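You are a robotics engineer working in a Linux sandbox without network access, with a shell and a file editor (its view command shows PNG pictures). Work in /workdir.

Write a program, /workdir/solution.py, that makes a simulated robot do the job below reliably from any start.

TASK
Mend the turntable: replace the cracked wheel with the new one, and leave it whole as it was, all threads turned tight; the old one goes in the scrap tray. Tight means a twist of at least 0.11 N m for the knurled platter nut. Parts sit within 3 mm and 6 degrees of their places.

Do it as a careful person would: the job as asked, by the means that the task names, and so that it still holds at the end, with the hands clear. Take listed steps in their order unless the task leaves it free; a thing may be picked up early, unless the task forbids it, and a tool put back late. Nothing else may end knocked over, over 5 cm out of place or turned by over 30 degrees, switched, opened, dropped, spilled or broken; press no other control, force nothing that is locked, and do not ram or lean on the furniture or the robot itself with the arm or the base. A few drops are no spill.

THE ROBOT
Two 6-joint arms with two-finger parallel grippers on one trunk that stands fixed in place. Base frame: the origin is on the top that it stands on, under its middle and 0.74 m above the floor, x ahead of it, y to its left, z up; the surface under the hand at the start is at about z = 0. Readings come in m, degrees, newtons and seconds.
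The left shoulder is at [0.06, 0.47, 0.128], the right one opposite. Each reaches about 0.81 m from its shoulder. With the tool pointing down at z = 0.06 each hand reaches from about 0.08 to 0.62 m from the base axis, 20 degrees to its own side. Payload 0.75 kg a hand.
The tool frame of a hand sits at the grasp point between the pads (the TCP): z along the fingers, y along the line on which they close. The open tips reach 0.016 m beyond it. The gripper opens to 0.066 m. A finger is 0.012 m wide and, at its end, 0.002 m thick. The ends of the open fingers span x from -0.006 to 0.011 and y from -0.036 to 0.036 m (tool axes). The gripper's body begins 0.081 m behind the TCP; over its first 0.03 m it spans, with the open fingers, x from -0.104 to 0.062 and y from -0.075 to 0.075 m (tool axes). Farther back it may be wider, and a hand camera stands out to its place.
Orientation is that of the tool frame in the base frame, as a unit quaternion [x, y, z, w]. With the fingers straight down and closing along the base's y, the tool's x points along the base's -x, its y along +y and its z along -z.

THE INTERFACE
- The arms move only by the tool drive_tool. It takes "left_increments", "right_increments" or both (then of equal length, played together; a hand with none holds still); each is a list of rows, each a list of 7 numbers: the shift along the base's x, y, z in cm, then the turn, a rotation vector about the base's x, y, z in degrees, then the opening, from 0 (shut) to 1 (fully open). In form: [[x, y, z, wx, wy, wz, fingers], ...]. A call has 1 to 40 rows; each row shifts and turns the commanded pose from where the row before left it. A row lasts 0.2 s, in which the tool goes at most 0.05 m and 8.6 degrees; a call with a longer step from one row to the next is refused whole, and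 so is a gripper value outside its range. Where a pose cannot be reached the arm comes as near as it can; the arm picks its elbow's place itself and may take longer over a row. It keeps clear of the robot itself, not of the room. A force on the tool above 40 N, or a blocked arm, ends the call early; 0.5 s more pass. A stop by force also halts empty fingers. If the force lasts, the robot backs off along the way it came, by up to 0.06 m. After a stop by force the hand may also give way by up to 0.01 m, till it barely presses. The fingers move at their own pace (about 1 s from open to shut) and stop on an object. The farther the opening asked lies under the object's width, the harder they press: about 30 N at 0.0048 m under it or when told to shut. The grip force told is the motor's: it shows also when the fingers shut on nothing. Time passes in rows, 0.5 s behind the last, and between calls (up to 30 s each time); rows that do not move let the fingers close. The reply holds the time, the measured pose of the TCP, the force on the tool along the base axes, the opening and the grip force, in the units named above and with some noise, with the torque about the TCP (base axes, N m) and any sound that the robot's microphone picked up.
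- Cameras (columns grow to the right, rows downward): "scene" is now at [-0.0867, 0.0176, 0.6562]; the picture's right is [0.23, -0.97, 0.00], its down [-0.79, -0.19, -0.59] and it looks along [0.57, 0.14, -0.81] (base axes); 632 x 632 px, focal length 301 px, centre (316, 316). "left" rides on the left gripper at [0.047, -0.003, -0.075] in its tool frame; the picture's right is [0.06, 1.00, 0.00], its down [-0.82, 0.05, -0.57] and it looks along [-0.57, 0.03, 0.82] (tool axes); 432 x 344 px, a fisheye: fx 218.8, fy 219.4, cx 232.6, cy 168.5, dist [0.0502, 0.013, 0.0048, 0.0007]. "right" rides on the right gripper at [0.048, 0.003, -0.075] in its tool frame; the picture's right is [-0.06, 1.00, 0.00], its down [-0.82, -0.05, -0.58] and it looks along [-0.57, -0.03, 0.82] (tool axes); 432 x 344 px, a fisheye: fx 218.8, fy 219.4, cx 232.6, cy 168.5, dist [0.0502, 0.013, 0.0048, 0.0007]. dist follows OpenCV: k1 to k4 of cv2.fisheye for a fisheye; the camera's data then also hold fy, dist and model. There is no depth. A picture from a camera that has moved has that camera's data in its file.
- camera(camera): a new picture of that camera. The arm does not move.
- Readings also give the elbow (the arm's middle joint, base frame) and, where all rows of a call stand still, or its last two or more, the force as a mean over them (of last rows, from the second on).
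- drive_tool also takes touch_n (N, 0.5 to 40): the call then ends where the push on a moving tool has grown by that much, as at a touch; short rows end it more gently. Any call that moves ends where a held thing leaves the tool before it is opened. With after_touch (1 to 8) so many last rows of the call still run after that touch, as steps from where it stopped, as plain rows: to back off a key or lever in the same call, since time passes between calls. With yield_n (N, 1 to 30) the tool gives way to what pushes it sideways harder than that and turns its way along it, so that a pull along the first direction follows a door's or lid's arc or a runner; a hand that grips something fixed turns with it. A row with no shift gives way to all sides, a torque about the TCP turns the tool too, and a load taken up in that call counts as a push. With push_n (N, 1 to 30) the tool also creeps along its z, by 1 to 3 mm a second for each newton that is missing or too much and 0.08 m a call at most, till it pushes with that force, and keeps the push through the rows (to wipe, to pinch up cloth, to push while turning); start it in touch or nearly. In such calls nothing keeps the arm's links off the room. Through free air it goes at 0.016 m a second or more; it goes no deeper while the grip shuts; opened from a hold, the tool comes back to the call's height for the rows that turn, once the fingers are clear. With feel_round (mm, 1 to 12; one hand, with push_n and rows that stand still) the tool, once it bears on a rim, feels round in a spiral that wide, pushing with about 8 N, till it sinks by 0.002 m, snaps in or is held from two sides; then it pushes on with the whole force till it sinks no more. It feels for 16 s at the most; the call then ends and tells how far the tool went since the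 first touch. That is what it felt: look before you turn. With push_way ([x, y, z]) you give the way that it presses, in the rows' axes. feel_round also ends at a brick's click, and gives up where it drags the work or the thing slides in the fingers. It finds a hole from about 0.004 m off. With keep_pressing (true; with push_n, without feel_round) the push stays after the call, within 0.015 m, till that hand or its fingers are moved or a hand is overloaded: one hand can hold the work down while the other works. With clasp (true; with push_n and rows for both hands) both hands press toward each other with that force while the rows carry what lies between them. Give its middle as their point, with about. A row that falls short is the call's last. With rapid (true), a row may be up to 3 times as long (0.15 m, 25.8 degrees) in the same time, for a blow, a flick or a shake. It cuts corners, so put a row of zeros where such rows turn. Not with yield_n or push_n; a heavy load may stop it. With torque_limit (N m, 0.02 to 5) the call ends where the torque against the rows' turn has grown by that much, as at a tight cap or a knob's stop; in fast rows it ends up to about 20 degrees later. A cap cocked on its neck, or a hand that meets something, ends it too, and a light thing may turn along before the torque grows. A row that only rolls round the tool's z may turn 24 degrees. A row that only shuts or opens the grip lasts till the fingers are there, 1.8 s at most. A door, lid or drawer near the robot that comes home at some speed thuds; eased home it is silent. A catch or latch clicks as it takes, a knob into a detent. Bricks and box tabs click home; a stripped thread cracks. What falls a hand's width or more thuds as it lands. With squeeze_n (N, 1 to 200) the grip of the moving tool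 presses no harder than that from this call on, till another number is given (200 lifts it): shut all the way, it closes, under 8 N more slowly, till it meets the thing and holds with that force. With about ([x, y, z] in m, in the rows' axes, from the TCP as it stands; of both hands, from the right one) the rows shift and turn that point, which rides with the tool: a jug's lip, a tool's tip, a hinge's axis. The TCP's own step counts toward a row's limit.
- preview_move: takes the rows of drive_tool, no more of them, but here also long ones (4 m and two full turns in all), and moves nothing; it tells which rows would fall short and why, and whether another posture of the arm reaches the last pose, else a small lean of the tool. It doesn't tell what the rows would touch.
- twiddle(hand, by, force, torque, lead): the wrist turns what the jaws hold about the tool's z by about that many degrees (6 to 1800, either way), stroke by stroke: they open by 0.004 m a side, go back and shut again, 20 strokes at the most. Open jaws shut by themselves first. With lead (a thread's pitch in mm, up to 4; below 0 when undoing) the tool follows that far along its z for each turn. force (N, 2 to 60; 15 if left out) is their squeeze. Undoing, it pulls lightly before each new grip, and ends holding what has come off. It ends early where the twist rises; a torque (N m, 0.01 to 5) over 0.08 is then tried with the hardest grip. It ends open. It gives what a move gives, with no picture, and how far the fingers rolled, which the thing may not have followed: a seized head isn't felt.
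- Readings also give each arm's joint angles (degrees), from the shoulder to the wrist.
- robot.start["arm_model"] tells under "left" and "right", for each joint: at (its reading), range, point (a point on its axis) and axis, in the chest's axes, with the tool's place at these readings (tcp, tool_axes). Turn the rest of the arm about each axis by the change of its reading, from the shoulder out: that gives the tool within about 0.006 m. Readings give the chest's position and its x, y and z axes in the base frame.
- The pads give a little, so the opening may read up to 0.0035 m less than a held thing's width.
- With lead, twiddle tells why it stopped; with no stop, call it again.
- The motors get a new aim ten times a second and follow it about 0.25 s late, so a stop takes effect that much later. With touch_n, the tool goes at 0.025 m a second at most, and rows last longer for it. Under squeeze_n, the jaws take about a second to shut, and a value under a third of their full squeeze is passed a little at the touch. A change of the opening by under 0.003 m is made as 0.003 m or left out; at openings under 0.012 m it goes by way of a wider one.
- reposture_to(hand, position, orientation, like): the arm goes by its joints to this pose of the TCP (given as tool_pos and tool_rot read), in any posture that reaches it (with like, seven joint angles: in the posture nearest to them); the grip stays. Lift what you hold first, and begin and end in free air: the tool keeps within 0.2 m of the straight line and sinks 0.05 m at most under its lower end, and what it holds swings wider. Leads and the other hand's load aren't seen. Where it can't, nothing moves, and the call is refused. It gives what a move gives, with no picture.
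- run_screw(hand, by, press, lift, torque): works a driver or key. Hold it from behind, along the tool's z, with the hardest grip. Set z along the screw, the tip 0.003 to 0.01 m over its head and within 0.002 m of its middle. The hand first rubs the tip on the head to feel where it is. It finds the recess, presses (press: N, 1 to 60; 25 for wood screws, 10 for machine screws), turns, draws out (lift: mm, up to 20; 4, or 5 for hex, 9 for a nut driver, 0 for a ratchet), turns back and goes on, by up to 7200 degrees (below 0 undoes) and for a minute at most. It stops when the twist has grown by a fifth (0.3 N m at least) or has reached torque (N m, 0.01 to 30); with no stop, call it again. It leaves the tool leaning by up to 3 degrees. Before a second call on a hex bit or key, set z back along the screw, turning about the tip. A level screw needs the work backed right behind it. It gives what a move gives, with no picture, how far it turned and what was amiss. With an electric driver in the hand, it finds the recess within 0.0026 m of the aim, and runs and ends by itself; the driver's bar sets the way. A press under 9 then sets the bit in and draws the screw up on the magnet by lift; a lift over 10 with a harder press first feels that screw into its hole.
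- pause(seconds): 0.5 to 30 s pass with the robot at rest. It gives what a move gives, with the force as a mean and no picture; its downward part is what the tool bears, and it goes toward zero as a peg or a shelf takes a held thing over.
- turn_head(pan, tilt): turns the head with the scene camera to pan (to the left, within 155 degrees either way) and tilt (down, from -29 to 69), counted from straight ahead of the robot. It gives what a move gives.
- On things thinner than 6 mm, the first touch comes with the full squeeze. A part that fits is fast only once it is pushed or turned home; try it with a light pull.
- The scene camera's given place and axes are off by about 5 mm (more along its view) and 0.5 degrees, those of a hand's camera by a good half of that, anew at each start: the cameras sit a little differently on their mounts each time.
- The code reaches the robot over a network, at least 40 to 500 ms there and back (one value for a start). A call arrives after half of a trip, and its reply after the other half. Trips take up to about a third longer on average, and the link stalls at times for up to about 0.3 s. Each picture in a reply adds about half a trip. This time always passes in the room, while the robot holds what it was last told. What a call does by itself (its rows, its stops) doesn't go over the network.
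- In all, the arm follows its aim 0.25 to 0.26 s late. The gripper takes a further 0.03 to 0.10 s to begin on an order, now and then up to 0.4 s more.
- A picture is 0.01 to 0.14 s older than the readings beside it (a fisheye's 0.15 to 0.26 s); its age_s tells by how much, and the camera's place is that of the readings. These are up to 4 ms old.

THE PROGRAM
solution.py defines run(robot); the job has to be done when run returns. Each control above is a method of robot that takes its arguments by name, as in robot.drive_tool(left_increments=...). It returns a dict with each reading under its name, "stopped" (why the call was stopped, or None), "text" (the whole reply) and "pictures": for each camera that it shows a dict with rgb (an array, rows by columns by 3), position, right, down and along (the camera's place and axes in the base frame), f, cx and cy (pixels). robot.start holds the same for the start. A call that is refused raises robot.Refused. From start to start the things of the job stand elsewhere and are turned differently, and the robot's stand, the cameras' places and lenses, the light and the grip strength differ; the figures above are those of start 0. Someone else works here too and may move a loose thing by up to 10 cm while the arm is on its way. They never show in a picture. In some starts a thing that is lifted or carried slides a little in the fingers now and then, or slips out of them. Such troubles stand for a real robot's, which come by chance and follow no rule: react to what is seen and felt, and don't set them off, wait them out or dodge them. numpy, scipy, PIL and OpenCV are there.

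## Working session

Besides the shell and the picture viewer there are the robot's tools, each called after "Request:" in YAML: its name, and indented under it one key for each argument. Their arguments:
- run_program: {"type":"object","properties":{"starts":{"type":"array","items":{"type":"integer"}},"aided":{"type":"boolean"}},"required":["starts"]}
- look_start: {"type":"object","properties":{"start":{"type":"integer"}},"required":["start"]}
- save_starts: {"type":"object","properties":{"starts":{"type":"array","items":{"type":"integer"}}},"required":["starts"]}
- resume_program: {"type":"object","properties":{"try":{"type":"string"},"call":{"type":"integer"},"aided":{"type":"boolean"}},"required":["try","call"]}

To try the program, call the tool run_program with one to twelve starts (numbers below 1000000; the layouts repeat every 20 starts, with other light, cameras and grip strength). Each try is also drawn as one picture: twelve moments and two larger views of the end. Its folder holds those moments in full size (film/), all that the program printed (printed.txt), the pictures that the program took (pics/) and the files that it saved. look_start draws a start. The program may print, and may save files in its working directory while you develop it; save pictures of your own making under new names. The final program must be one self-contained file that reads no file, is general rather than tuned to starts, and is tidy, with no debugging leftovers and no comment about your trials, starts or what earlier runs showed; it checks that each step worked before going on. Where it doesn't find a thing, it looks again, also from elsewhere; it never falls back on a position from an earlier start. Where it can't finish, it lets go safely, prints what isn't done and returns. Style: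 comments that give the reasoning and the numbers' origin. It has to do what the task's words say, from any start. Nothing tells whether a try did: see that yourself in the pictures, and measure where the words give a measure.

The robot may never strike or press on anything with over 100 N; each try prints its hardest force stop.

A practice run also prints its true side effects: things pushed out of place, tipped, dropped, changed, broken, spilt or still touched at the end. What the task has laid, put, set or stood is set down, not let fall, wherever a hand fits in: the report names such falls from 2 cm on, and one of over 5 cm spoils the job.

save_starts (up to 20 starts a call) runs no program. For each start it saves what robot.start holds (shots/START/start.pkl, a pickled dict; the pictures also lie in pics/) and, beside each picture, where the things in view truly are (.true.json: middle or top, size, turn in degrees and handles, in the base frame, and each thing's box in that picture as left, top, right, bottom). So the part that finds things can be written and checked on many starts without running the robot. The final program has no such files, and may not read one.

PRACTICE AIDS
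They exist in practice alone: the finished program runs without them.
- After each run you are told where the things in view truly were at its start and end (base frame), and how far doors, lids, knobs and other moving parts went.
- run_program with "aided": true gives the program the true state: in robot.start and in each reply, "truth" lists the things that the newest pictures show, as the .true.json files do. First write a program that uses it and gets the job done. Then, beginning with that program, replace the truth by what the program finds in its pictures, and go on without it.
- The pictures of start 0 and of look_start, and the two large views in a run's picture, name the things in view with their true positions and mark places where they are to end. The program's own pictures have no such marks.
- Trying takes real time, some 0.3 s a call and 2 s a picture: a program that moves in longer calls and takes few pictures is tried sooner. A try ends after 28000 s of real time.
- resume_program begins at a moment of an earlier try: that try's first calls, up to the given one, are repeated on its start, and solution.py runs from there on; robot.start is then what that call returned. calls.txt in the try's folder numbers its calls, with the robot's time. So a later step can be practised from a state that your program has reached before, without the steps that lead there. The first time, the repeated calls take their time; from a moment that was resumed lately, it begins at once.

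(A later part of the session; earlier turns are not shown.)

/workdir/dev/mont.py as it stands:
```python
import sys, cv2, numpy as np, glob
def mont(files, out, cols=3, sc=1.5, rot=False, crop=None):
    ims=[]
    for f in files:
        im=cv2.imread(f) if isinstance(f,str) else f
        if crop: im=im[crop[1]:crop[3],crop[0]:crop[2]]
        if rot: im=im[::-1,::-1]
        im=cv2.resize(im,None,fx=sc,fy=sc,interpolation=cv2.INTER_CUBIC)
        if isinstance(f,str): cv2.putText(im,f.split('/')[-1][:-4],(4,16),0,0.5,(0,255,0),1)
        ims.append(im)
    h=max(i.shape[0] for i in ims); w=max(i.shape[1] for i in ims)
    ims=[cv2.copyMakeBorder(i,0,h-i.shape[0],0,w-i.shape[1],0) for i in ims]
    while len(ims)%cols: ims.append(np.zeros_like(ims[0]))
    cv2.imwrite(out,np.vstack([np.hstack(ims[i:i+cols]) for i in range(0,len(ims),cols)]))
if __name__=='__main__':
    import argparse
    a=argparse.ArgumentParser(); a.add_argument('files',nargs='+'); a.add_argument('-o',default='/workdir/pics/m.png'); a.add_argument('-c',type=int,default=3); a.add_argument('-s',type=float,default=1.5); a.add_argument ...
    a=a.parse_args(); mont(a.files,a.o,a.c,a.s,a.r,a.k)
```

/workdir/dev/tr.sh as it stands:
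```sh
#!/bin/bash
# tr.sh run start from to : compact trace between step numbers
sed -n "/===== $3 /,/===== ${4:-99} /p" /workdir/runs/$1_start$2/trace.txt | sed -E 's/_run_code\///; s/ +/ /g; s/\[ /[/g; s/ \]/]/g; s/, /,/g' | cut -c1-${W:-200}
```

```bash
cd /workdir && W=190 dev/tr.sh 011 0 4 7
```

```text
===== 4 remove_cap call 94
 95 189.0 R remove_cap/travel/arrive n=29 p=[224.8 57.9 182.5] F=[-2.4,-8.3,-3.4] Tz=0.03 w=66.0 q6=-0.1 
 96 190.4 R travel/arrive/creep n=3 p=[216.9 59.7 180.4] F=[-2.7,-6.7,-1.8] Tz=0.0 w=66.0 q6=-0.1 
 creep miss [0.41 -0.35 9.6]
 97 cam right remove_cap/see_case/look
 TRUTH platter (0.346,0.477,0.022) 15.0 0
 TRUTH wheel cap (0.181,0.197,0.074) -43.0 0
 TRUTH cracked wheel (0.181,0.197,0.065) -43.0 0
 fit 102 0.47 moved [-4.81 -7.5 4.66] [-3.09 0.53 1.06]
 case [254.31 183.98] -43.0 tool in case [49.23 -120.06 186.53] tilt [-2.19 0.78] offs [0. -0.5 -0.18 1.88 3.12 0.] shift [0.75 11.61 0.9]
 98 193.6 R remove_cap/go n=9 p=[225.8 27.9 140.] F=[2.3,9.8,0.1] Tz=-0.01 w=66.0 q6=-0.9 
 99 195.4 R remove_cap/open n=1 p=[227.1 27.3 139.9] F=[3.0,9.5,0.2] Tz=-0.02 w=0.0 q6=-0.3 
 100 196.8 L remove_cap/reach_round/open n=1 p=[346.8 475. 83.7] F=[-1.7,1.2,-4.8] Tz=-0.01 w=30.0 q6=-1.3 
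 101 205.7 L reach_round/travel/arrive n=40 p=[188. 214.8 151.1] F=[-2.1,5.5,-1.7] Tz=-0.01 w=30.0 q6=138.1 
 102 209.2 L reach_round/travel/arrive n=13 p=[181.4 198.9 128.3] F=[0.2,-0.1,3.7] Tz=0.03 w=30.0 q6=146.0 
 103 210.4 L travel/arrive/creep n=2 p=[179.4 199. 124.4] F=[0.8,0.1,2.7] Tz=0.06 w=30.0 q6=146.2 
 creep miss [0.65 0.75 -0.79]
 104 cam left see_part/see_case/look
 fit 151 0.89 moved [-3.6 1.9 1.05] [1.56 -0.46 -0.54]
 case [254.31 183.98] -42.7 tool in case [-64.72 -47.9 123.78] tilt [0.19 0.75] offs [0. 0.11 0.09 -1.23 0.27 -0.] shift [-8.19 -9.26 0.38]
 part cap [176.14 192.17 69.5] in tool [0.68 -1.4 54.29]
 105 213.2 L remove_cap/reach_round/creep n=7 p=[181.2 200. 91.5] F=[1.0,-0.4,3.1] Tz=0.03 w=30.0 q6=146.0 
 creep miss [0.65 0.46 1.06]
 106 cam left see_part/see_case/look
 fit 90 0.7 moved [1.05 0.46 -0.87] [0.52 0.17 0.24]
 case [254.31 183.98] -43.0 tool in case [-63.85 -44.8 90.41] tilt [0.39 1.42] offs [0. 0.11 0.1 -1.39 0.4 -0.] shift [-7.21 -8.81 -0.1]
 part cap [176.18 192.6 69.5] in tool [2.68 0.86 20.86]
 107 215.0 L remove_cap/reach_round/creep n=2 p=[181.3 200.1 88.8] F=[0.2,-1.1,4.5] Tz=-0.01 w=30.0 q6=146.1 
 creep miss [-0.61 -0.32 0.29]
 108 216.2 L remove_cap/grip/open n=1 p=[180.9 201. 87.] F=[-0.5,-1.4,3.5] Tz=0.0 w=12.7 q6=146.0 
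 109 220.1 R remove_cap/go n=15 p=[249.3 90.2 84.5] F=[0.7,2.1,3.2] Tz=-0.04 w=0.0 q6=-0.2 
 110 221.3 R remove_cap/press n=2 p=[246.8 90.9 82.1] F=[-0.7,3.1,2.9] Tz=0.03 w=0.0 q6=-1.0 
 111 222.5 R remove_cap/press n=2 p=[246.6 90.4 79.8] F=[0.3,0.7,3.3] Tz=-0.01 w=0.0 q6=-1.0 
 112 223.8 R remove_cap/press n=2 p=[246.6 90.9 78.3] F=[0.4,1.2,3.6] Tz=-0.01 w=0.0 q6=-1.0 
 113 225.0 R remove_cap/press n=2 p=[246.5 90.6 75.2] F=[0.3,1.1,1.9] Tz=-0.02 w=0.0 q6=-1.0 
 114 226.2 R remove_cap/press n=2 p=[246.6 91. 75.1] F=[0.0,1.5,3.4] Tz=0.02 w=0.0 q6=-1.0 
 115 227.5 R remove_cap/press n=2 p=[247. 91.6 75.] F=[0.7,2.1,6.1] Tz=0.0 w=0.0 q6=-1.0 
 116 228.8 R remove_cap/press n=2 p=[247. 92.1 75.2] F=[0.4,1.7,8.5] Tz=0.02 w=0.0 q6=-1.0 
 press True at [242.17 97.59 76.2] goal [242.87 96.02 71.52]
 117 230.6 R remove_cap/bear_down n=5 p=[246.9 91.6 75.3] F=[1.8,3.3,19.8] Tz=-0.05 w=0.0 q6=-0.7 
 118 232.4 R remove_cap/bear_down n=5 p=[246.9 91.3 75.2] F=[1.8,5.1,30.4] Tz=-0.07 w=0.0 q6=-0.9 
 119 233.6 L remove_cap/pull n=2 p=[181.1 201.2 87.] F=[4.6,-11.2,-7.5] Tz=-0.12 w=12.7 q6=144.7 
 120 234.9 L remove_cap/pull n=2 p=[181.1 201.3 87.] F=[6.1,-12.6,-12.4] Tz=0.03 w=12.7 q6=144.9 
 121 236.1 L remove_cap/pull n=2 p=[179.9 202.4 93.6] F=[0.4,-1.2,-3.9] Tz=-0.05 w=12.7 q6=144.8 ['heard: pop']
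 122 237.3 L remove_cap/pull n=2 p=[179.8 202.5 95.5] F=[1.2,-0.1,-4.1] Tz=0.02 w=12.7 q6=144.8 
 123 238.6 L remove_cap/pull n=2 p=[179.6 202.9 97.5] F=[-0.5,0.4,-4.0] Tz=0.03 w=12.7 q6=144.8 
 124 239.8 L remove_cap/pull n=2 p=[179.6 203. 99.6] F=[0.4,-1.0,-6.3] Tz=0.0 w=12.7 q6=144.8 
 pull True at [175.39 197.89 98.37] goal [175.39 197.89 98.37]
 125 241.3 R remove_cap/relax n=3 p=[246.7 91.6 75.2] F=[0.4,1.0,0.7] Tz=0.02 w=0.0 q6=-1.1 
 126 245.3 R remove_cap/go n=16 p=[228.1 24.7 143.9] F=[2.8,8.9,-0.1] Tz=-0.01 w=0.0 q6=-0.7 
 127 251.0 R remove_cap/withdraw/go n=24 p=[317.4 -486.2 244.5] F=[-3.9,0.6,-4.1] Tz=-0.01 w=0.0 q6=-3.1 
 128 cam left remove_cap/lifted/look
 TRUTH wheel cap (0.18,0.199,0.086) -43.0 1
 fit 16 0.89 moved [0.04 -0.27 0.91] [-0.02 -0.01 0.]
 held cap [3.26 0.06 17.26] tilt [-1.15 -1.24] off seat [-2.38 0.47 11.63]
 129 260.3 L set_down/travel/arrive n=40 p=[234.1 278.6 122.] F=[-0.1,-0.9,2.9] Tz=-0.05 w=12.7 q6=-2.7 
 130 262.6 L set_down/travel/arrive n=7 p=[236.5 278.6 89.5] F=[0.7,-0.1,3.0] Tz=0.05 w=12.7 q6=-2.5 
 131 263.8 L travel/arrive/creep n=2 p=[233.7 280.7 84.] F=[0.2,-0.4,3.2] Tz=0.01 w=12.7 q6=-2.2 
 creep miss [0.32 -0.27 0.37]
 132 265.1 L remove_cap/set_down/press n=2 p=[234.2 280.7 82.9] F=[1.4,-1.1,3.6] Tz=0.04 w=12.7 q6=-2.2 
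 133 266.3 L remove_cap/set_down/press n=2 p=[234.3 280.3 80.8] F=[0.9,0.0,4.5] Tz=0.07 w=12.7 q6=-2.2 
 134 267.5 L remove_cap/set_down/press n=2 p=[234.2 280.2 78.5] F=[0.5,-0.5,3.9] Tz=0.01 w=12.7 q6=-2.2 
 135 268.8 L remove_cap/set_down/press n=2 p=[234.3 280.1 76.2] F=[0.7,-0.4,3.2] Tz=0.03 w=12.7 q6=-2.2 
 136 270.0 L remove_cap/set_down/press n=2 p=[234.7 279.5 75.4] F=[-0.3,1.2,11.6] Tz=0.03 w=12.7 q6=-2.2 
 press True at [228.98 275.06 74.3] goal [228.38 276.03 72.9]
 137 271.4 L set_down/let_go/relax n=3 p=[234.9 279.2 75.4] F=[2.1,-1.9,3.6] Tz=-0.03 w=12.7 q6=-2.1 
 138 272.6 L set_down/let_go/open n=1 p=[234.9 279.2 75.4] F=[1.6,-1.2,0.9] Tz=-0.05 w=29.8 q6=-2.1 
 139 274.7 L let_go/rise/go n=6 p=[233.7 279. 98.2] F=[0.9,-0.2,-4.2] Tz=0.0 w=29.8 q6=-2.1 
===== 5 scrap_wheel call 139
 140 276.5 L take/reach_round/open n=1 p=[233.9 279.2 98.3] F=[0.9,0.3,-0.3] Tz=0.06 w=55.8 q6=-1.9 
 141 283.0 L reach_round/travel/arrive n=28 p=[181.5 194.2 115.3] F=[0.2,-1.1,3.2] Tz=0.01 w=55.8 q6=-67.7 
 142 284.2 L travel/arrive/creep n=2 p=[178.6 197.6 110.6] F=[1.3,-2.6,2.3] Tz=0.04 w=55.8 q6=-67.7 
 143 285.6 L travel/arrive/creep n=2 p=[178.6 197.7 110.5] F=[0.1,1.5,0.0] Tz=0.03 w=55.8 q6=-67.7 
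 144 286.8 L travel/arrive/creep n=2 p=[178.7 196.6 110.6] F=[-0.4,1.0,1.3] Tz=0.04 w=55.8 q6=-67.5 
 creep miss [0.12 -0.3 2.59]
 145 cam left see_part/see_case/look
 TRUTH wheel cap (0.233,0.282,0.063) -172.0 0
 fit 124 0.83 moved [2.37 0.79 1.43] [-0.45 -0.98 0.18]
 case [254.31 183.98] -43.2 tool in case [-64.32 -48.12 110.48] tilt [0.01 0.23] offs [0. 0.09 0.07 -1.37 0.02 -0.] shift [-8. -5.93 0.73]
 part cracked wheel [176.21 192.84 61.] in tool [0.92 1.31 49.49]
 146 289.5 L take/reach_round/creep n=6 p=[180.2 192.4 85.4] F=[-0.1,-1.1,4.0] Tz=-0.01 w=55.8 q6=-67.9 
 147 290.7 L take/reach_round/creep n=2 p=[179. 194.6 83.6] F=[0.2,-1.4,2.4] Tz=0.01 w=55.8 q6=-67.9 
 creep miss [0.29 0.48 -0.5]
 148 cam left see_part/see_case/look
 fit 88 0.59 moved [-0.09 1.83 0.42] [-0.68 -0.41 0.1]
 case [254.31 183.98] -43.2 tool in case [-62.24 -48.7 83.34] tilt [0.42 -0.06] offs [0. 0.07 0.06 -1.19 -0.21 -0.] shift [-6.8 -4.7 0.43]
 part cracked wheel [176.21 192.85 61.] in tool [1.71 -0.95 22.33]
 149 292.5 L take/reach_round/creep n=2 p=[178.7 195.6 79.1] F=[0.1,-0.9,3.8] Tz=-0.03 w=55.8 q6=-67.9 
 150 293.7 L take/reach_round/creep n=2 p=[178.4 195.3 77.9] F=[-0.2,0.3,3.1] Tz=0.03 w=55.8 q6=-67.9 
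 creep miss [-0.12 -0.41 1.36]
 151 295.6 L take/grip/open n=1 p=[178.4 195.3 77.8] F=[1.1,-1.8,2.6] Tz=-0.03 w=38.9 q6=-67.9 
 152 297.9 L take/rise/go n=7 p=[177.3 195.3 108.] F=[0.1,-0.6,-4.8] Tz=-0.01 w=38.9 q6=-66.4 
 153 cam left take/lifted/look
 TRUTH cracked wheel (0.18,0.197,0.095) -42.0 0
 fit 64 0.64 moved [0.07 -0.32 0.51] [-0. 0.03 0.]
 held cracked wheel [1.61 0.08 17.14] tilt [-0.05 0.03] off seat [-0.68 -0.55 29.61]
 154 306.7 L set_down/travel/arrive n=37 p=[252.6 -48.5 26.7] F=[0.0,2.5,1.8] Tz=0.03 w=38.9 q6=-1.0 
 155 307.9 L travel/arrive/creep n=2 p=[248.1 -47.2 22.7] F=[-1.4,5.1,0.9] Tz=0.04 w=38.9 q6=-0.7 
 creep miss [0.27 -0.76 3.06]
 156 309.2 L hand_over/set_down/press n=2 p=[248. -47.1 22.2] F=[-1.9,5.2,0.6] Tz=0.0 w=38.9 q6=-0.7 
 157 310.4 L hand_over/set_down/press n=2 p=[248.4 -47.4 21.] F=[0.0,1.5,2.2] Tz=0.02 w=38.9 q6=-0.7 
 158 311.6 L hand_over/set_down/press n=2 p=[248.2 -47.9 19.5] F=[1.3,-0.6,2.5] Tz=0.04 w=38.9 q6=-0.7 
 159 312.9 L hand_over/set_down/press n=2 p=[248.4 -47.9 18.5] F=[-0.8,4.3,6.8] Tz=0.03 w=38.9 q6=-0.7 
 press True at [245.49 -51.48 17.88] goal [245.46 -51.55 14.08]
 160 314.3 L set_down/let_go/relax n=3 p=[247.9 -47.1 18.8] F=[-3.0,8.1,-1.9] Tz=0.0 w=38.9 q6=-0.7 
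 161 316.0 L set_down/let_go/open n=1 p=[240.3 -50.2 19.] F=[-3.0,0.1,3.6] Tz=0.1 w=55.5 q6=-0.4 
 162 318.0 L let_go/rise/go n=6 p=[240.2 -48.8 37.] F=[1.2,-3.4,-3.5] Tz=0.04 w=55.9 q6=-0.2 
 163 324.7 L hand_over/withdraw/go n=29 p=[314.6 473.2 252.1] F=[-3.0,-0.4,-3.6] Tz=0.01 w=55.9 q6=-1.3 
 164 326.3 R take/reach_round/open n=1 p=[317.5 -487.1 245.1] F=[-1.2,0.5,-1.3] Tz=-0.04 w=56.4 q6=-2.9 
 165 332.4 R reach_round/travel/arrive n=26 p=[259. -52.5 46.7] F=[-1.5,-0.8,2.0] Tz=0.02 w=56.4 q6=29.9 
 166 333.7 R travel/arrive/creep n=2 p=[255.7 -53.6 44.7] F=[1.4,1.8,2.5] Tz=0.0 w=56.4 q6=30.0 
 creep miss [-0.69 -0.76 0.8]
 167 cam right reach_round/see_part/look
 TRUTH cracked wheel (0.339,-0.038,0.004) 11.0 0
 fit 106 0.9 moved [-0.05 0.2 0.39] [1.2 0.08 -0.]
 part cracked wheel [335.09 -34.7 -0.21] in tool [-79.53 -39.98 49.9]
 168 340.1 R reach_round/travel/arrive n=25 p=[347.4 -44.3 36.1] F=[-0.8,-1.2,2.1] Tz=0.0 w=56.4 q6=99.2 
 169 341.5 R travel/arrive/creep n=3 p=[346.1 -42.5 29.3] F=[1.9,2.5,2.8] Tz=-0.03 w=56.4 q6=99.1 
 creep miss [-0.28 -0.78 0.6]
 170 cam right reach_round/see_part/look
 fit 110 0.93 moved [-0.12 0.81 -5.6] [1.15 -0.49 -0.]
 part cracked wheel [331.3 -32.59 4.86] in tool [6.01 -1.75 30.31]
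 171 344.5 R reach_round/travel/arrive n=8 p=[344.8 -42. 41.3] F=[0.0,0.0,2.3] Tz=-0.05 w=56.4 q6=99.5 
 172 345.9 R travel/arrive/creep n=3 p=[341.9 -41.2 35.2] F=[1.0,1.3,2.4] Tz=-0.02 w=56.4 q6=99.5 
 creep miss [0.16 0.11 -0.22]
 173 cam right reach_round/see_part/look
 fit 114 0.97 moved [-0.07 -0.54 -0.35] [0.72 -0.27 -0.]
 part cracked wheel [331.21 -32.99 4.84] in tool [1.7 -0.23 36.24]
 174 348.1 R take/reach_round/creep n=4 p=[341.9 -41.1 20.4] F=[1.1,1.4,2.1] Tz=-0.02 w=56.4 q6=99.5 
 creep miss [-0.08 -0.47 0.55]
 175 cam right reach_round/see_part/look
 fit 113 0.96 moved [-0.04 -0.62 -0.12] [1.42 -0.53 -0.]
 part cracked wheel [331.65 -32.34 4.59] in tool [1.86 0.37 21.7]
 176 349.9 R take/reach_round/creep n=2 p=[341.8 -41.1 17.1] F=[1.0,1.2,3.8] Tz=-0.01 w=56.4 q6=99.5 
 creep miss [0.41 0.16 -0.39]
 177 351.8 R take/grip/open n=1 p=[341.7 -41. 16.6] F=[2.7,3.8,7.5] Tz=-0.01 w=38.7 q6=99.5 
 178 353.4 R take/rise/go n=4 p=[340.7 -43.4 24.] F=[-0.2,0.2,-4.1] Tz=0.01 w=38.7 q6=99.5 
 179 cam right take/lifted/look
 TRUTH cracked wheel (0.337,-0.041,0.012) 11.0 1
 fit 90 0.9 moved [-0.14 0.13 -0.23] [0.63 0.06 -0.]
 held cracked wheel [1.67 -0.17 17.63] tilt [0.47 0.43] off seat [268.42 -61.06 -48.64]
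 180 361.6 R scrap_wheel/travel/arrive n=34 p=[423.4 -125.9 93.7] F=[0.5,1.2,2.4] Tz=-0.01 w=38.5 q6=10.7 
 181 363.1 R travel/arrive/creep n=3 p=[421. -128. 84.2] F=[1.7,1.3,3.0] Tz=-0.03 w=38.5 q6=10.7 
 creep miss [-0.84 0.73 0.04]
 182 cam right scrap_wheel/see_tray/look
 TRUTH cracked wheel (0.417,-0.129,0.071) 86.0 4
 fit 35 0.7 moved [9.9 5.8 0.16] [-0.46 0.15 -0.2]
 183 366.5 R set_down/travel/arrive n=10 p=[422.4 -116.3 29.7] F=[0.8,1.8,2.7] Tz=-0.04 w=38.5 q6=11.5 
 184 367.9 R travel/arrive/creep n=3 p=[420.1 -115.2 23.5] F=[-0.5,-0.3,2.1] Tz=0.0 w=38.5 q6=11.5 
 creep miss [-0.13 -0.02 0.31]
 185 369.2 R scrap_wheel/set_down/press n=2 p=[419.9 -115.7 21.8] F=[0.1,0.2,4.0] Tz=-0.03 w=38.5 q6=11.4 
 186 370.6 R scrap_wheel/set_down/press n=2 p=[420.2 -115.3 21.6] F=[2.2,1.8,6.8] Tz=-0.02 w=38.7 q6=11.4 
 187 371.9 R scrap_wheel/set_down/press n=2 p=[420.5 -115.1 21.2] F=[1.9,1.4,8.7] Tz=0.02 w=38.5 q6=11.4 
 press True at [410.71 -105.73 27.02] goal [410.16 -105.86 23.32]
 188 373.3 R set_down/let_go/relax n=3 p=[420.6 -115.1 21.1] F=[-0.1,0.4,1.8] Tz=-0.05 w=38.5 q6=11.6 
 189 374.6 R set_down/let_go/open n=1 p=[420.2 -115.6 21.1] F=[-1.6,-1.5,-0.5] Tz=-0.04 w=55.6 q6=11.5 
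 190 376.6 R let_go/rise/go n=6 p=[419.4 -116.8 38.5] F=[0.4,-1.3,-4.5] Tz=-0.03 w=55.6 q6=11.7 
===== 6 fit_wheel call 190
 191 377.7 R take/reach_round/open n=1 p=[419.4 -116.8 38.5] F=[0.1,0.1,-4.2] Tz=0.02 w=55.6 q6=11.7 
 192 381.9 R reach_round/travel/arrive n=17 p=[241.4 -160.7 54.7] F=[1.7,2.1,2.9] Tz=-0.04 w=55.6 q6=-1.0 
 193 383.4 R travel/arrive/creep n=3 p=[238.4 -163.3 47.1] F=[1.2,0.7,3.1] Tz=-0.05 w=55.6 q6=-1.0 
 creep miss [-0.13 -0.34 -0.5]
 194 cam right reach_round/see_part/look
 TRUTH cracked wheel (0.417,-0.116,0.008) 86.0 0
 TRUTH scrap tray (0.42,-0.112,0.011) -56.0 0
 fit 118 1.0 moved [-1.69 1.72 -1.03] [0.69 -0.19 -0.]
 part new wheel [228.74 -148.08 1.83] in tool [-7.02 5.54 49.69]
 195 386.4 R reach_round/travel/arrive n=7 p=[239. -152.9 36.9] F=[-0.7,1.1,4.2] Tz=-0.03 w=55.6 q6=1.1 
 196 387.6 R travel/arrive/creep n=2 p=[237.9 -151.7 32.9] F=[0.6,0.6,2.6] Tz=-0.06 w=55.6 q6=1.2 
 creep miss [-0.27 -0.75 0.44]
 197 cam right reach_round/see_part/look
 fit 118 1.0 moved [-0.63 0.51 -0.89] [0.71 0.03 -0.]
 part new wheel [228.77 -147.44 2.85] in tool [2.2 0.3 34.54]
 198 389.8 R take/reach_round/creep n=4 p=[238.1 -151.2 21.4] F=[0.6,0.8,3.4] Tz=-0.07 w=55.6 q6=1.2 
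 199 391.2 R take/reach_round/creep n=2 p=[237.6 -151.5 20.5] F=[1.4,1.5,2.9] Tz=-0.06 w=55.6 q6=1.2 
 creep miss [-0.16 -0.33 -0.12]
 200 cam right reach_round/see_part/look
 fit 116 0.98 moved [0.13 -0.34 -0.4] [0.74 -0.08 0.]
 part new wheel [229.1 -146.58 2.99] in tool [1.44 0.22 21.98]
 201 393.0 R take/reach_round/creep n=2 p=[237.6 -151.7 16.3] F=[0.2,0.6,4.1] Tz=-0.04 w=55.6 q6=1.2 
 creep miss [0.09 0.72 0.23]
 202 394.9 R take/grip/open n=1 p=[240. -153. 16.4] F=[1.0,-0.1,5.8] Tz=0.02 w=38.5 q6=0.8 
 203 396.6 R take/rise/go n=4 p=[238.3 -153.8 26.8] F=[-0.7,0.0,-5.4] Tz=0.02 w=38.5 q6=-0.6 
 204 cam right take/lifted/look
 TRUTH new wheel (0.235,-0.155,0.015) 145.0 1
 fit 93 0.92 moved [-0. 0.4 0.66] [0.23 -0.03 -0.]
 held new wheel [0.71 -0.05 18.17] tilt [-0.21 -0.24] off seat [272.35 -211.84 -47.75]
 205 401.3 R set_down/travel/arrive n=17 p=[257.4 -54.2 26.] F=[0.7,0.5,3.4] Tz=-0.03 w=38.5 q6=30.0 
 206 402.8 R travel/arrive/creep n=3 p=[254.9 -55.5 20.7] F=[0.2,2.1,1.3] Tz=-0.02 w=38.5 q6=29.9 
 207 404.0 R travel/arrive/creep n=2 p=[253.1 -54.7 20.5] F=[1.7,2.1,2.5] Tz=-0.01 w=38.5 q6=29.9 
 creep miss [0.35 -0.55 0.37]
 208 405.2 R hand_over/set_down/press n=2 p=[252.8 -55.6 17.5] F=[-1.5,-2.0,0.9] Tz=-0.02 w=38.5 q6=29.6 
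 209 406.5 R hand_over/set_down/press n=2 p=[252.7 -55.9 16.7] F=[-1.3,-3.0,3.8] Tz=-0.02 w=38.5 q6=29.6 
 210 407.7 R hand_over/set_down/press n=2 p=[252.7 -55.9 16.7] F=[-1.6,-1.6,5.4] Tz=-0.03 w=38.5 q6=29.6 
 211 409.0 R hand_over/set_down/press n=2 p=[252.8 -55.8 16.7] F=[-1.1,-2.1,12.7] Tz=-0.14 w=38.5 q6=29.9 
 press True at [244.9 -50.05 22.07] goal [245.58 -49.6 17.75]
 212 410.4 R set_down/let_go/relax n=3 p=[252.7 -56.1 16.6] F=[0.1,0.6,1.1] Tz=0.05 w=38.5 q6=29.7 
 213 411.7 R set_down/let_go/open n=1 p=[250.6 -54.7 16.9] F=[-0.7,1.4,-0.4] Tz=0.03 w=55.4 q6=29.7 
 214 413.7 R let_go/rise/go n=6 p=[247.8 -56.4 34.8] F=[0.4,-0.7,-4.5] Tz=0.05 w=55.6 q6=29.8 
 215 420.0 R hand_over/withdraw/go n=27 p=[318.6 -491.1 246.1] F=[-4.9,0.3,-4.0] Tz=0.02 w=55.6 q6=-2.7 
 216 421.0 L take/reach_round/open n=1 p=[314.7 473.4 252.3] F=[-1.9,-1.0,-3.0] Tz=0.0 w=55.9 q6=-1.3 
 217 428.7 L reach_round/travel/arrive n=34 p=[246.8 -50.5 55.] F=[0.8,-0.3,2.5] Tz=0.01 w=55.9 q6=-0.3 
 218 430.0 L travel/arrive/creep n=2 p=[248.3 -49. 52.1] F=[1.1,-2.8,2.8] Tz=0.01 w=55.9 q6=-0.5 
 creep miss [-0.4 0.15 -0.47]
 219 cam left reach_round/see_part/look
 TRUTH new wheel (0.249,-0.057,0.004) 120.0 0
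 fit 114 0.97 moved [-0.01 1.44 0.39] [0.01 0.04 -0.]
 part new wheel [247.17 -61.29 0.51] in tool [-8.62 -1.43 50.98]
 220 432.8 L reach_round/travel/arrive n=7 p=[252.2 -58.3 41.8] F=[-2.5,6.1,1.1] Tz=-0.01 w=55.9 q6=-0.3 
 221 434.1 L travel/arrive/creep n=2 p=[250.4 -57.7 35.2] F=[-4.4,11.6,0.4] Tz=0.01 w=55.9 q6=-0.3 
 222 435.4 L travel/arrive/creep n=2 p=[251.1 -61.2 33.8] F=[2.4,-6.4,1.6] Tz=0.05 w=55.9 q6=-0.3 
 223 436.6 L travel/arrive/creep n=2 p=[251.2 -61.5 33.7] F=[2.5,-4.6,1.8] Tz=0.0 w=55.9 q6=-0.3 
 224 437.9 L travel/arrive/creep n=2 p=[250.6 -60.5 30.8] F=[0.5,-1.5,0.3] Tz=0.01 w=55.9 q6=-0.2 
 creep miss [0.07 0.94 6.34]
 225 cam left reach_round/see_part/look
 fit 113 0.96 moved [0.39 1. 0.42] [0.52 0.37 -0.]
 part new wheel [246.93 -61.17 0.75] in tool [3.19 0.06 29.41]
 226 439.8 L take/reach_round/creep n=3 p=[250. -58.9 26.5] F=[-3.8,12.1,-0.6] Tz=0.0 w=55.9 q6=-0.2 
 227 441.1 L take/reach_round/creep n=2 p=[250.8 -60.2 23.2] F=[2.0,-5.4,1.8] Tz=0.02 w=55.9 q6=-0.2 
 creep miss [-0.34 0.76 0.18]
 228 cam left reach_round/see_part/look
 fit 112 0.95 moved [0.67 1.47 0.94] [-0.12 0.58 0.]
 part new wheel [246.8 -61.38 0.84] in tool [2.77 -0.37 21.72]
 229 442.8 L take/reach_round/creep n=2 p=[250.2 -58.8 18.6] F=[-4.4,11.9,0.9] Tz=0.01 w=55.9 q6=-0.5 
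 230 444.1 L take/reach_round/creep n=2 p=[250.3 -59.9 18.3] F=[0.8,-1.4,1.5] Tz=-0.01 w=55.9 q6=-0.6 
 creep miss [0.03 0.23 1.17]
 231 445.5 L take/grip/open n=1 p=[250.3 -59.5 18.3] F=[-4.3,13.0,0.4] Tz=0.0 w=38.2 q6=-0.5 
 232 447.1 L take/rise/go n=4 p=[248.3 -60. 26.8] F=[-0.3,-1.6,-5.2] Tz=0.04 w=38.2 q6=-0.5 
 233 cam left take/lifted/look
 TRUTH new wheel (0.247,-0.057,0.012) 121.0 1
 fit 81 0.8 moved [0.1 -0.57 -0.05] [0.22 0.14 0.]
 held new wheel [2.27 0.08 17.12] tilt [0.42 0.25] off seat [223.91 -138.44 -51.98]
 234 455.6 L slide_on/travel/arrive n=35 p=[181. 193.9 121.9] F=[0.3,-1.2,3.1] Tz=0.04 w=38.1 q6=-67.1 
 235 457.0 L travel/arrive/creep n=3 p=[178.4 194.8 110.7] F=[0.6,-0.5,2.8] Tz=0.01 w=38.1 q6=-67.4 
 creep miss [-0.6 -0.05 -0.31]
 236 cam left look/see_case/look
 TRUTH new wheel (0.182,0.197,0.098) 58.0 0
 fit 55 0.87 moved [-0.33 1.41 -1.41] [-0.69 0.37 0.11]
 case [254.31 183.98] -43.2 tool in case [-62.75 -49.37 109.] tilt [0.2 -0.22] offs [0. 0.08 0.08 -0.87 -0.21 -0.] shift [-6.27 -4.77 -0.87]
 fit 91 0.9 moved [-0.01 -0.04 0.19] [0.35 0.15 -0.]
 held new wheel [2.17 0.08 17.3] tilt [0.8 0.23] off seat [0.4 -0.27 30.7]
 237 458.9 L fit_wheel/slide_on/creep n=3 p=[178.4 194.4 102.] F=[0.8,-0.1,3.6] Tz=0.0 w=38.1 q6=-67.4 
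 238 460.1 L fit_wheel/slide_on/creep n=2 p=[178.4 194.5 101.5] F=[-0.1,-1.2,3.6] Tz=0.02 w=38.1 q6=-67.4 
 creep miss [-0.07 0.78 0.49]
 239 cam left look/see_case/look
 TRUTH new wheel (0.182,0.197,0.089) 57.0 1
 fit 55 0.89 moved [-0.07 0.63 0.43] [-0.41 0.16 0.04]
 case [254.31 183.98] -43.1 tool in case [-62.7 -49.39 100.14] tilt [-0.15 0.12] offs [0. 0.09 0.08 -0.7 -0.22 -0.] shift [-5.73 -4.31 -0.49]
 fit 90 0.89 moved [-0. -0.03 -0.01] [0.33 0.06 -0.]
 held new wheel [2.17 0.07 17.31] tilt [1.13 0.28] off seat [0.34 -0.18 21.83]
 240 461.9 L fit_wheel/slide_on/creep n=2 p=[177.6 196.6 96.6] F=[-0.1,-1.1,3.2] Tz=-0.01 w=38.1 q6=-67.4 
 241 463.1 L fit_wheel/slide_on/creep n=2 p=[178.3 194.8 96.3] F=[0.9,-1.7,2.4] Tz=0.01 w=38.1 q6=-67.4 
 creep miss [0.01 0.06 1.37]
 242 464.4 L fit_wheel/slide_on/press n=2 p=[178. 194.8 94.5] F=[-0.3,-0.5,2.5] Tz=0.03 w=38.1 q6=-67.4 
 243 465.6 L fit_wheel/slide_on/press n=2 p=[178.2 194.3 93.7] F=[1.5,-0.7,2.6] Tz=0.0 w=38.1 q6=-67.4 
 244 466.9 L fit_wheel/slide_on/press n=2 p=[178.1 194.6 92.2] F=[0.6,-0.2,3.7] Tz=0.01 w=38.1 q6=-67.4 
 245 468.2 L fit_wheel/slide_on/press n=2 p=[178.2 194.3 89.5] F=[0.6,-1.7,3.2] Tz=-0.01 w=38.1 q6=-67.4 
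 246 469.4 L fit_wheel/slide_on/press n=2 p=[178.3 194.4 88.] F=[0.3,-0.6,3.3] Tz=0.0 w=38.1 q6=-67.4 
 247 470.6 L fit_wheel/slide_on/press n=2 p=[177.9 195.2 85.3] F=[0.6,-1.4,3.1] Tz=-0.01 w=38.1 q6=-67.4 
 248 471.9 L fit_wheel/slide_on/press n=2 p=[177.5 195.2 83.8] F=[0.7,-0.2,3.0] Tz=-0.04 w=38.1 q6=-67.4 
 249 473.1 L fit_wheel/slide_on/press n=2 p=[177.9 194.8 81.] F=[0.6,-0.7,2.7] Tz=0.0 w=38.1 q6=-67.4 
 250 474.4 L fit_wheel/slide_on/press n=2 p=[177.9 194.7 79.8] F=[1.6,-0.6,3.5] Tz=-0.03 w=38.1 q6=-67.4 
 251 475.6 L fit_wheel/slide_on/press n=2 p=[177.7 194.7 78.] F=[1.2,-1.0,4.7] Tz=0.0 w=38.1 q6=-67.4 
 252 476.8 L fit_wheel/slide_on/press n=2 p=[177.7 194.7 78.] F=[0.2,0.6,10.1] Tz=0.02 w=38.1 q6=-67.4 
 press True at [173.96 191.05 76.65] goal [174.62 191.36 72.94]
 253 cam left look/see_case/look
 TRUTH new wheel (0.181,0.197,0.065) 57.0 0
 fit 36 0.59 moved [-3.02 -0.27 -1.85] [0.39 1.63 -0.33]
Traceback (most recent call last):
 File "solution.py",line 1317,in run
 step()
 ~~~~^^
 File "solution.py",line 1201,in fit_wheel
 self.slide_on()
 ~~~~~~~~~~~~~^^
 File "solution.py",line 1093,in slide_on
 look()
 ~~~~^^
 File "solution.py",line 1082,in look
 self.see_held(hand,hand.look() if part is PLATTER else self.see_case(hand))
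 ~~~~~~~~~~~~~^^^^^^
 File "solution.py",line 1270,in w
 r = f(self,*a,**k); after(self,r,*a,**k); return r
 File "solution.py",line 952,in see_case
 raise Trouble("the turntable is not where it was")
<run_path>.Trouble: the turntable is not where it was
```

View /workdir/runs/011_start0/film.png

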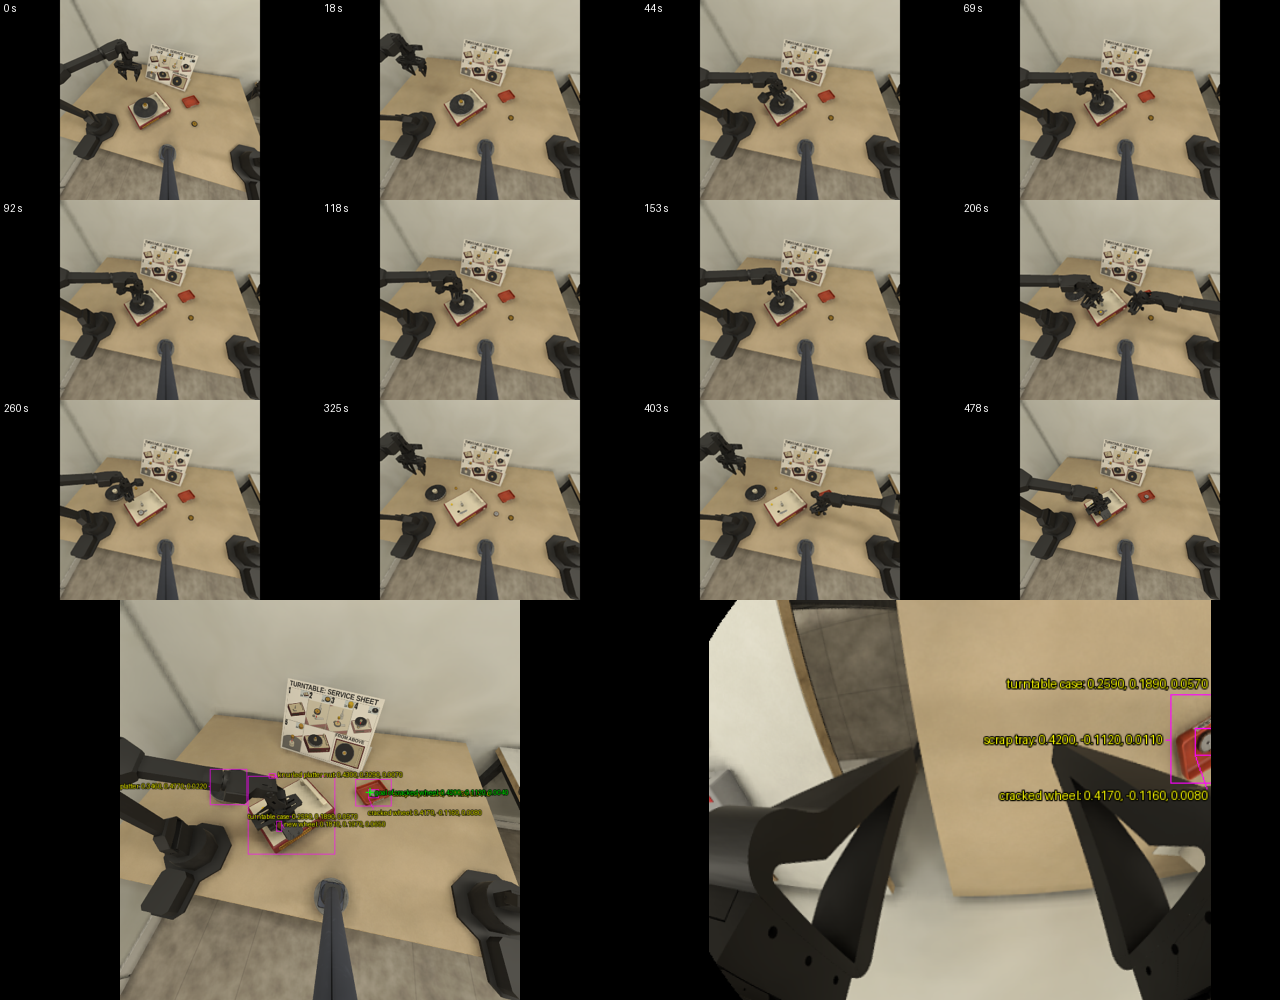

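```bash
cd /workdir && W=170 dev/tr.sh 011 17 4 7 | head -60; echo; W=170 dev/tr.sh 011 5 6 7 | tail -32 | head -18; echo;  W=170 dev/tr.sh 011 16 5 7 | tail -60
```

```text
===== 4 remove_cap call 91
 92 160.5 R remove_cap/travel/arrive n=32 p=[239.3 141.2 180.2] F=[-2.9,-9.9,-1.2] Tz=0.01 w=66.1 q6=0.2 
 93 161.7 R travel/arrive/creep n=3 p=[233.7 143.7 179.3] F=[0.3,2.9,2.9] Tz=0.02 w=66.1 q6=0.3 
 94 162.9 R travel/arrive/creep n=3 p=[233.9 144.2 179.6] F=[-1.0,-4.2,-0.8] Tz=0.06 w=66.1 q6=0.3 
 95 164.1 R travel/arrive/creep n=3 p=[235.2 144.4 179.5] F=[1.1,3.5,3.0] Tz=0.02 w=66.1 q6=0.3 
 96 165.3 R travel/arrive/creep n=3 p=[235.3 143.5 170.8] F=[-1.3,-4.2,-2.8] Tz=0.03 w=66.1 q6=0.3 
 97 166.9 R travel/arrive/creep n=5 p=[235.3 144.1 174.3] F=[-0.7,-3.1,-1.0] Tz=0.03 w=66.1 q6=0.3 
 creep miss [-1.11 -2.09 15.7]
 98 cam right remove_cap/see_case/look
 TRUTH platter (0.322,0.565,0.022) -15.0 0
 TRUTH cracked wheel (0.202,0.313,0.065) -75.0 0
 fit 73 0.47 moved [15.63 3. -4.68] [-0.47 -1.15 -0.47]
 case [267.96 267.04] -72.7 tool in case [116.22 -54.64 167.66] tilt [-19.75 14.31] offs [0. 0.34 0.2 -0.23 0.68 -0.] shift [15. -1.83 -0.53]
 99 169.6 R remove_cap/go n=10 p=[184.3 134.7 146.] F=[3.0,12.5,-0.1] Tz=-0.03 w=66.1 q6=2.3 
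 100 171.2 R remove_cap/open n=1 p=[183.1 134.9 145.8] F=[1.8,11.7,-0.7] Tz=0.0 w=0.0 q6=2.1 
 101 172.2 L remove_cap/reach_round/open n=1 p=[324.9 565.7 75.5] F=[2.2,0.3,-3.3] Tz=0.01 w=30.1 q6=0.4 
 102 180.8 L reach_round/travel/arrive n=40 p=[202. 318.2 141.] F=[-2.2,3.5,-1.2] Tz=-0.01 w=30.1 q6=126.6 
 103 182.8 L reach_round/travel/arrive n=7 p=[200.5 314.6 124.6] F=[0.4,-0.6,3.6] Tz=0.04 w=30.1 q6=128.3 
 104 183.8 L travel/arrive/creep n=2 p=[200.5 313.4 122.2] F=[0.4,-0.6,3.3] Tz=0.0 w=30.1 q6=128.4 
 creep miss [-0.19 0.68 -0.79]
 105 cam left see_part/see_case/look
 TRUTH wheel cap (0.202,0.313,0.074) -75.0 0
 fit 121 0.73 moved [-8.49 4.87 3.77] [3.06 -0.11 0.25]
 case [267.96 267.04] -73.3 tool in case [-61.88 -52.58 124.11] tilt [0.02 1.3] offs [0. -0.1 -0.15 -0.03 -0.51 -0.] shift [-2.42 -0.3 0.79]
 part cap [204.85 313.88 69.5] in tool [-3.03 -3.3 54.72]
 106 185.9 L reach_round/travel/arrive n=7 p=[206.8 317.6 109.] F=[-0.2,0.2,2.5] Tz=0.02 w=30.1 q6=125.4 
 107 186.9 L travel/arrive/creep n=2 p=[206.7 317.2 105.7] F=[1.2,0.0,3.5] Tz=0.05 w=30.1 q6=125.6 
 108 187.9 L travel/arrive/creep n=2 p=[206.1 317.9 104.9] F=[0.3,-0.2,2.0] Tz=0.02 w=30.1 q6=125.3 
 creep miss [-0.38 0.1 0.74]
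 109 cam left see_part/see_case/look
 fit 105 0.7 moved [0.64 2.52 0.96] [1.22 1.07 -0.24]
 case [267.96 267.04] -73.3 tool in case [-63.25 -44.48 107.22] tilt [-0.48 0.49] offs [0. -0.09 -0.19 -0.66 -0.32 -0.] shift [-1.95 -2.89 1.1]
 part cap [204.85 313.89 69.5] in tool [1.83 2.25 37.69]
 110 189.5 L remove_cap/reach_round/creep n=4 p=[203.7 320. 90.7] F=[-0.7,-0.1,3.4] Tz=0.0 w=30.1 q6=125.3 
 creep miss [0.41 -1.01 -0.99]
 111 cam left see_part/see_case/look
 fit 81 0.64 moved [0.04 0.5 -0.85] [0.49 0.5 0.1]
 case [267.96 267.04] -73.5 tool in case [-66.62 -45.55 92.53] tilt [-0.66 0.65] offs [0. -0.08 -0.2 -0.92 -0.22 -0.] shift [-1.77 -2.51 0.56]
 part cap [205.03 314.13 69.5] in tool [4.23 -0.29 22.97]
 112 190.6 L remove_cap/reach_round/creep n=2 p=[203.2 317.8 85.3] F=[-0.6,-0.2,3.2] Tz=-0.03 w=30.1 q6=125.6 
 creep miss [0.5 0.38 0.86]
 113 191.8 L remove_cap/grip/open n=1 p=[203.7 318. 84.3] F=[-0.9,0.3,3.9] Tz=0.02 w=12.6 q6=125.1 
 114 195.4 R remove_cap/go n=15 p=[195.2 202.8 91.] F=[0.6,5.7,2.2] Tz=-0.01 w=0.0 q6=1.6 ['heard: pop']
 115 196.4 R remove_cap/press n=2 p=[196.7 202.1 92.1] F=[-3.2,-12.5,-0.7] Tz=0.02 w=0.0 q6=1.7 
 116 197.4 R remove_cap/press n=2 p=[196.7 202.2 88.9] F=[-2.0,-12.6,0.2] Tz=-0.02 w=0.0 q6=1.7 
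 117 198.4 R remove_cap/press n=2 p=[196.6 202.4 87.3] F=[1.1,2.9,2.4] Tz=0.01 w=0.0 q6=1.7 
 118 199.4 R remove_cap/press n=2 p=[196.8 202.1 84.3] F=[0.4,4.9,2.2] Tz=0.04 w=0.0 q6=1.7 
 119 200.4 R remove_cap/press n=2 p=[196.9 202.5 83.2] F=[0.5,3.4,2.4] Tz=0.01 w=0.0 q6=1.7 
 120 201.4 R remove_cap/press n=2 p=[196.9 202.6 82.8] F=[-0.8,-4.2,2.2] Tz=-0.02 w=0.0 q6=1.7 
 121 202.4 R remove_cap/press n=2 p=[197.2 203.7 82.7] F=[1.9,6.5,7.2] Tz=0.01 w=0.0 q6=1.7 
 122 203.5 R remove_cap/press n=2 p=[197.3 204.2 82.7] F=[1.8,6.2,6.5] Tz=0.04 w=0.0 q6=1.7 
 123 204.5 R remove_cap/press n=2 p=[197.4 204.8 82.7] F=[1.0,5.3,9.2] Tz=0.0 w=0.0 q6=1.7 
 press True at [212.47 200.01 75.34] goal [211.67 197.91 65.68]
 124 206.1 R remove_cap/bear_down n=5 p=[196.7 204.4 82.5] F=[2.3,7.4,20.7] Tz=0.02 w=0.0 q6=2.4 
 125 207.7 R remove_cap/bear_down n=5 p=[197.7 202.1 83.7] F=[-2.3,-11.4,-1.2] Tz=-0.01 w=0.0 q6=2.4 stopped in row 5 (right hand): the force on the tool passed its limit
Traceback (most recent call last):
 File "solution.py",line 1317,in run
 step()
 ~~~~^^
 File "solution.py",line 1162,in remove_cap

 245 410.6 L fit_wheel/slide_on/creep n=4 p=[207.4 166.8 97.9] F=[0.1,-1.9,1.6] Tz=-0.01 w=38.0 q6=67.1 
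 246 412.0 L fit_wheel/slide_on/creep n=4 p=[207.5 166.7 97.9] F=[1.6,-1.8,2.2] Tz=-0.02 w=38.0 q6=67.1 
 creep miss [-0.23 1.2 15.95]
 247 413.0 L fit_wheel/slide_on/press n=2 p=[207.6 166.9 96.7] F=[0.2,-0.1,1.8] Tz=0.03 w=38.0 q6=67.1 
 248 414.0 L fit_wheel/slide_on/press n=2 p=[206.7 168.2 94.6] F=[1.4,-1.4,3.7] Tz=-0.01 w=38.0 q6=67.1 
 249 415.0 L fit_wheel/slide_on/press n=2 p=[206.6 168.3 91.9] F=[0.0,0.8,2.2] Tz=0.01 w=38.0 q6=67.1 
 250 416.0 L fit_wheel/slide_on/press n=2 p=[206.8 168.3 90.6] F=[-0.9,2.3,3.9] Tz=-0.01 w=38.0 q6=67.1 
 251 417.0 L fit_wheel/slide_on/press n=2 p=[206.8 168.3 90.6] F=[-1.1,1.8,6.3] Tz=0.01 w=38.0 q6=67.1 
 252 418.1 L fit_wheel/slide_on/press n=2 p=[206.9 168.3 90.5] F=[-3.4,6.0,13.7] Tz=-0.03 w=38.0 q6=67.2 
 press True at [203.31 179.3 72.89] goal [203.19 179.63 68.21]
 253 cam left look/see_case/look
 TRUTH new wheel (0.207,0.17,0.079) 107.0 1
 fit 43 0.42 moved [-8.5 2.07 6.39] [3.76 -4.18 -0.13]
Traceback (most recent call last):
 File "solution.py",line 1317,in run
 step()
 ~~~~^^
 File "solution.py",line 1201,in fit_wheel

 TRUTH cracked wheel (0.31,-0.003,0.004) -91.0 0
 fit 84 0.71 moved [-0.02 -1.3 -0.66] [-0.56 -0.8 0.]
 part cracked wheel [317.84 -0.26 -0.22] in tool [-11.61 4.11 50.32]
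 193 336.8 R reach_round/travel/arrive n=7 p=[305.1 -3.6 48.7] F=[5.9,2.1,7.8] Tz=-0.21 w=56.3 q6=55.4 
 194 338.5 R travel/arrive/creep n=5 p=[311.3 -14. 33.5] F=[1.4,-3.7,5.7] Tz=-0.26 w=56.5 q6=55.7 
 195 339.7 R travel/arrive/creep n=2 p=[313. -14.8 32.4] F=[4.8,1.2,5.2] Tz=-0.17 w=56.5 q6=55.3 
 196 340.7 R travel/arrive/creep n=2 p=[313.9 -15.5 31.4] F=[2.5,-1.5,4.9] Tz=-0.22 w=56.5 q6=55.4 
 197 341.8 R travel/arrive/creep n=2 p=[314.3 -15.7 30.9] F=[0.2,-4.9,4.4] Tz=-0.18 w=56.5 q6=55.4 
 198 342.9 R travel/arrive/creep n=2 p=[314.8 -15.7 30.9] F=[3.0,0.0,5.2] Tz=-0.14 w=56.5 q6=55.4 
 creep miss [1.03 -0.86 3.75]
 199 cam right reach_round/see_part/look
 TRUTH wheel cap (0.235,0.099,0.063) 131.0 0
 fit 65 0.55 moved [0.16 -1.24 -1.24] [-1. -0.74 0.]
 part cracked wheel [317.85 1.04 -0.06] in tool [3.39 2.47 31.84]
 200 345.3 R reach_round/travel/arrive n=7 p=[308. -9.7 41.] F=[1.0,1.5,3.7] Tz=0.01 w=56.5 q6=55.1 
 201 346.6 R travel/arrive/creep n=3 p=[314.9 -14.2 35.3] F=[-1.4,-1.7,1.7] Tz=-0.04 w=56.5 q6=55.2 
 creep miss [0.84 -0.18 0.54]
 202 cam right reach_round/see_part/look
 fit 81 0.69 moved [0.03 -0.89 -0.84] [-0.61 -0.93 -0.]
 part cracked wheel [318.13 1.2 0.08] in tool [1.7 0.61 35.28]
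 203 348.9 R reach_round/travel/arrive n=7 p=[319.6 -12.8 43.3] F=[1.8,1.9,3.6] Tz=-0.04 w=56.5 q6=56.0 
 204 350.2 R travel/arrive/creep n=3 p=[316.2 -14.4 36.] F=[1.1,1.7,3.3] Tz=0.0 w=56.5 q6=56.1 
 creep miss [-0.18 0.5 0.32]
 205 cam right reach_round/see_part/look
 fit 79 0.67 moved [-0.04 -0.9 -0.42] [-0.43 -0.94 0.]
 part cracked wheel [318.08 1.1 -0.09] in tool [2.42 0.53 35.84]
 206 351.9 R take/reach_round/creep n=4 p=[316.1 -13.6 23.1] F=[0.7,1.1,3.0] Tz=0.0 w=56.5 q6=56.1 
 creep miss [-0.04 -0.5 -0.95]
 207 cam right reach_round/see_part/look
 fit 67 0.57 moved [-0.04 -0.78 -0.69] [-0.54 -0.98 -0.]
 part cracked wheel [318.04 1.04 0.02] in tool [2.23 -0.52 22.83]
 208 353.3 R take/reach_round/creep n=2 p=[315.7 -13.6 18.3] F=[1.3,0.8,4.0] Tz=0.0 w=56.5 q6=56.0 
 creep miss [0.36 -0.63 -0.07]
 209 355.1 R take/grip/open n=1 p=[314.2 -13.8 17.] F=[0.4,1.0,3.7] Tz=0.03 w=38.4 q6=56.0 
 210 356.6 R take/rise/go n=4 p=[311. -15. 21.3] F=[-0.2,0.1,-4.7] Tz=0.0 w=38.4 q6=55.9 
 211 cam right take/lifted/look
 TRUTH cracked wheel (0.307,-0.005,0.008) -91.0 1
 fit 24 0.24 moved [-0.13 0.29 0.34] [0.07 -0.06 0.]
Traceback (most recent call last):
 File "solution.py",line 1317,in run
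 step()
 ~~~~^^
 File "solution.py",line 1185,in scrap_wheel
 self.hand_over(hand,self.right)
 ~~~~~~~~~~~~~~^^^^^^^^^^^^^^^^^^
 File "solution.py",line 1179,in hand_over
 self.take(taker,part)
 ~~~~~~~~~^^^^^^^^^^^^^
 File "solution.py",line 1044,in take
 self.lifted(hand)
 ~~~~~~~~~~~^^^^^^
 File "solution.py",line 1038,in lifted
 self.see_held(hand,hand.look())
 ~~~~~~~~~~~~~^^^^^^^^^^^^^^^^^^^
 File "solution.py",line 1270,in w
 r = f(self,*a,**k); after(self,r,*a,**k); return r
 File "solution.py",line 985,in see_held
 raise Trouble(f"the {hand.held.name} is not as it was in the fingers")
<run_path>.Trouble: the cracked wheel is not as it was in the fingers
```

```bash
cd /workdir && python3 dev/mont.py runs/011_start0/fit_0106_013.jpg runs/011_start0/fit_0128_014.jpg runs/011_start0/fit_0239_034.jpg runs/011_start0/fit_0253_036.jpg -c 2 -s 0.9
```

```text
(no output)
```

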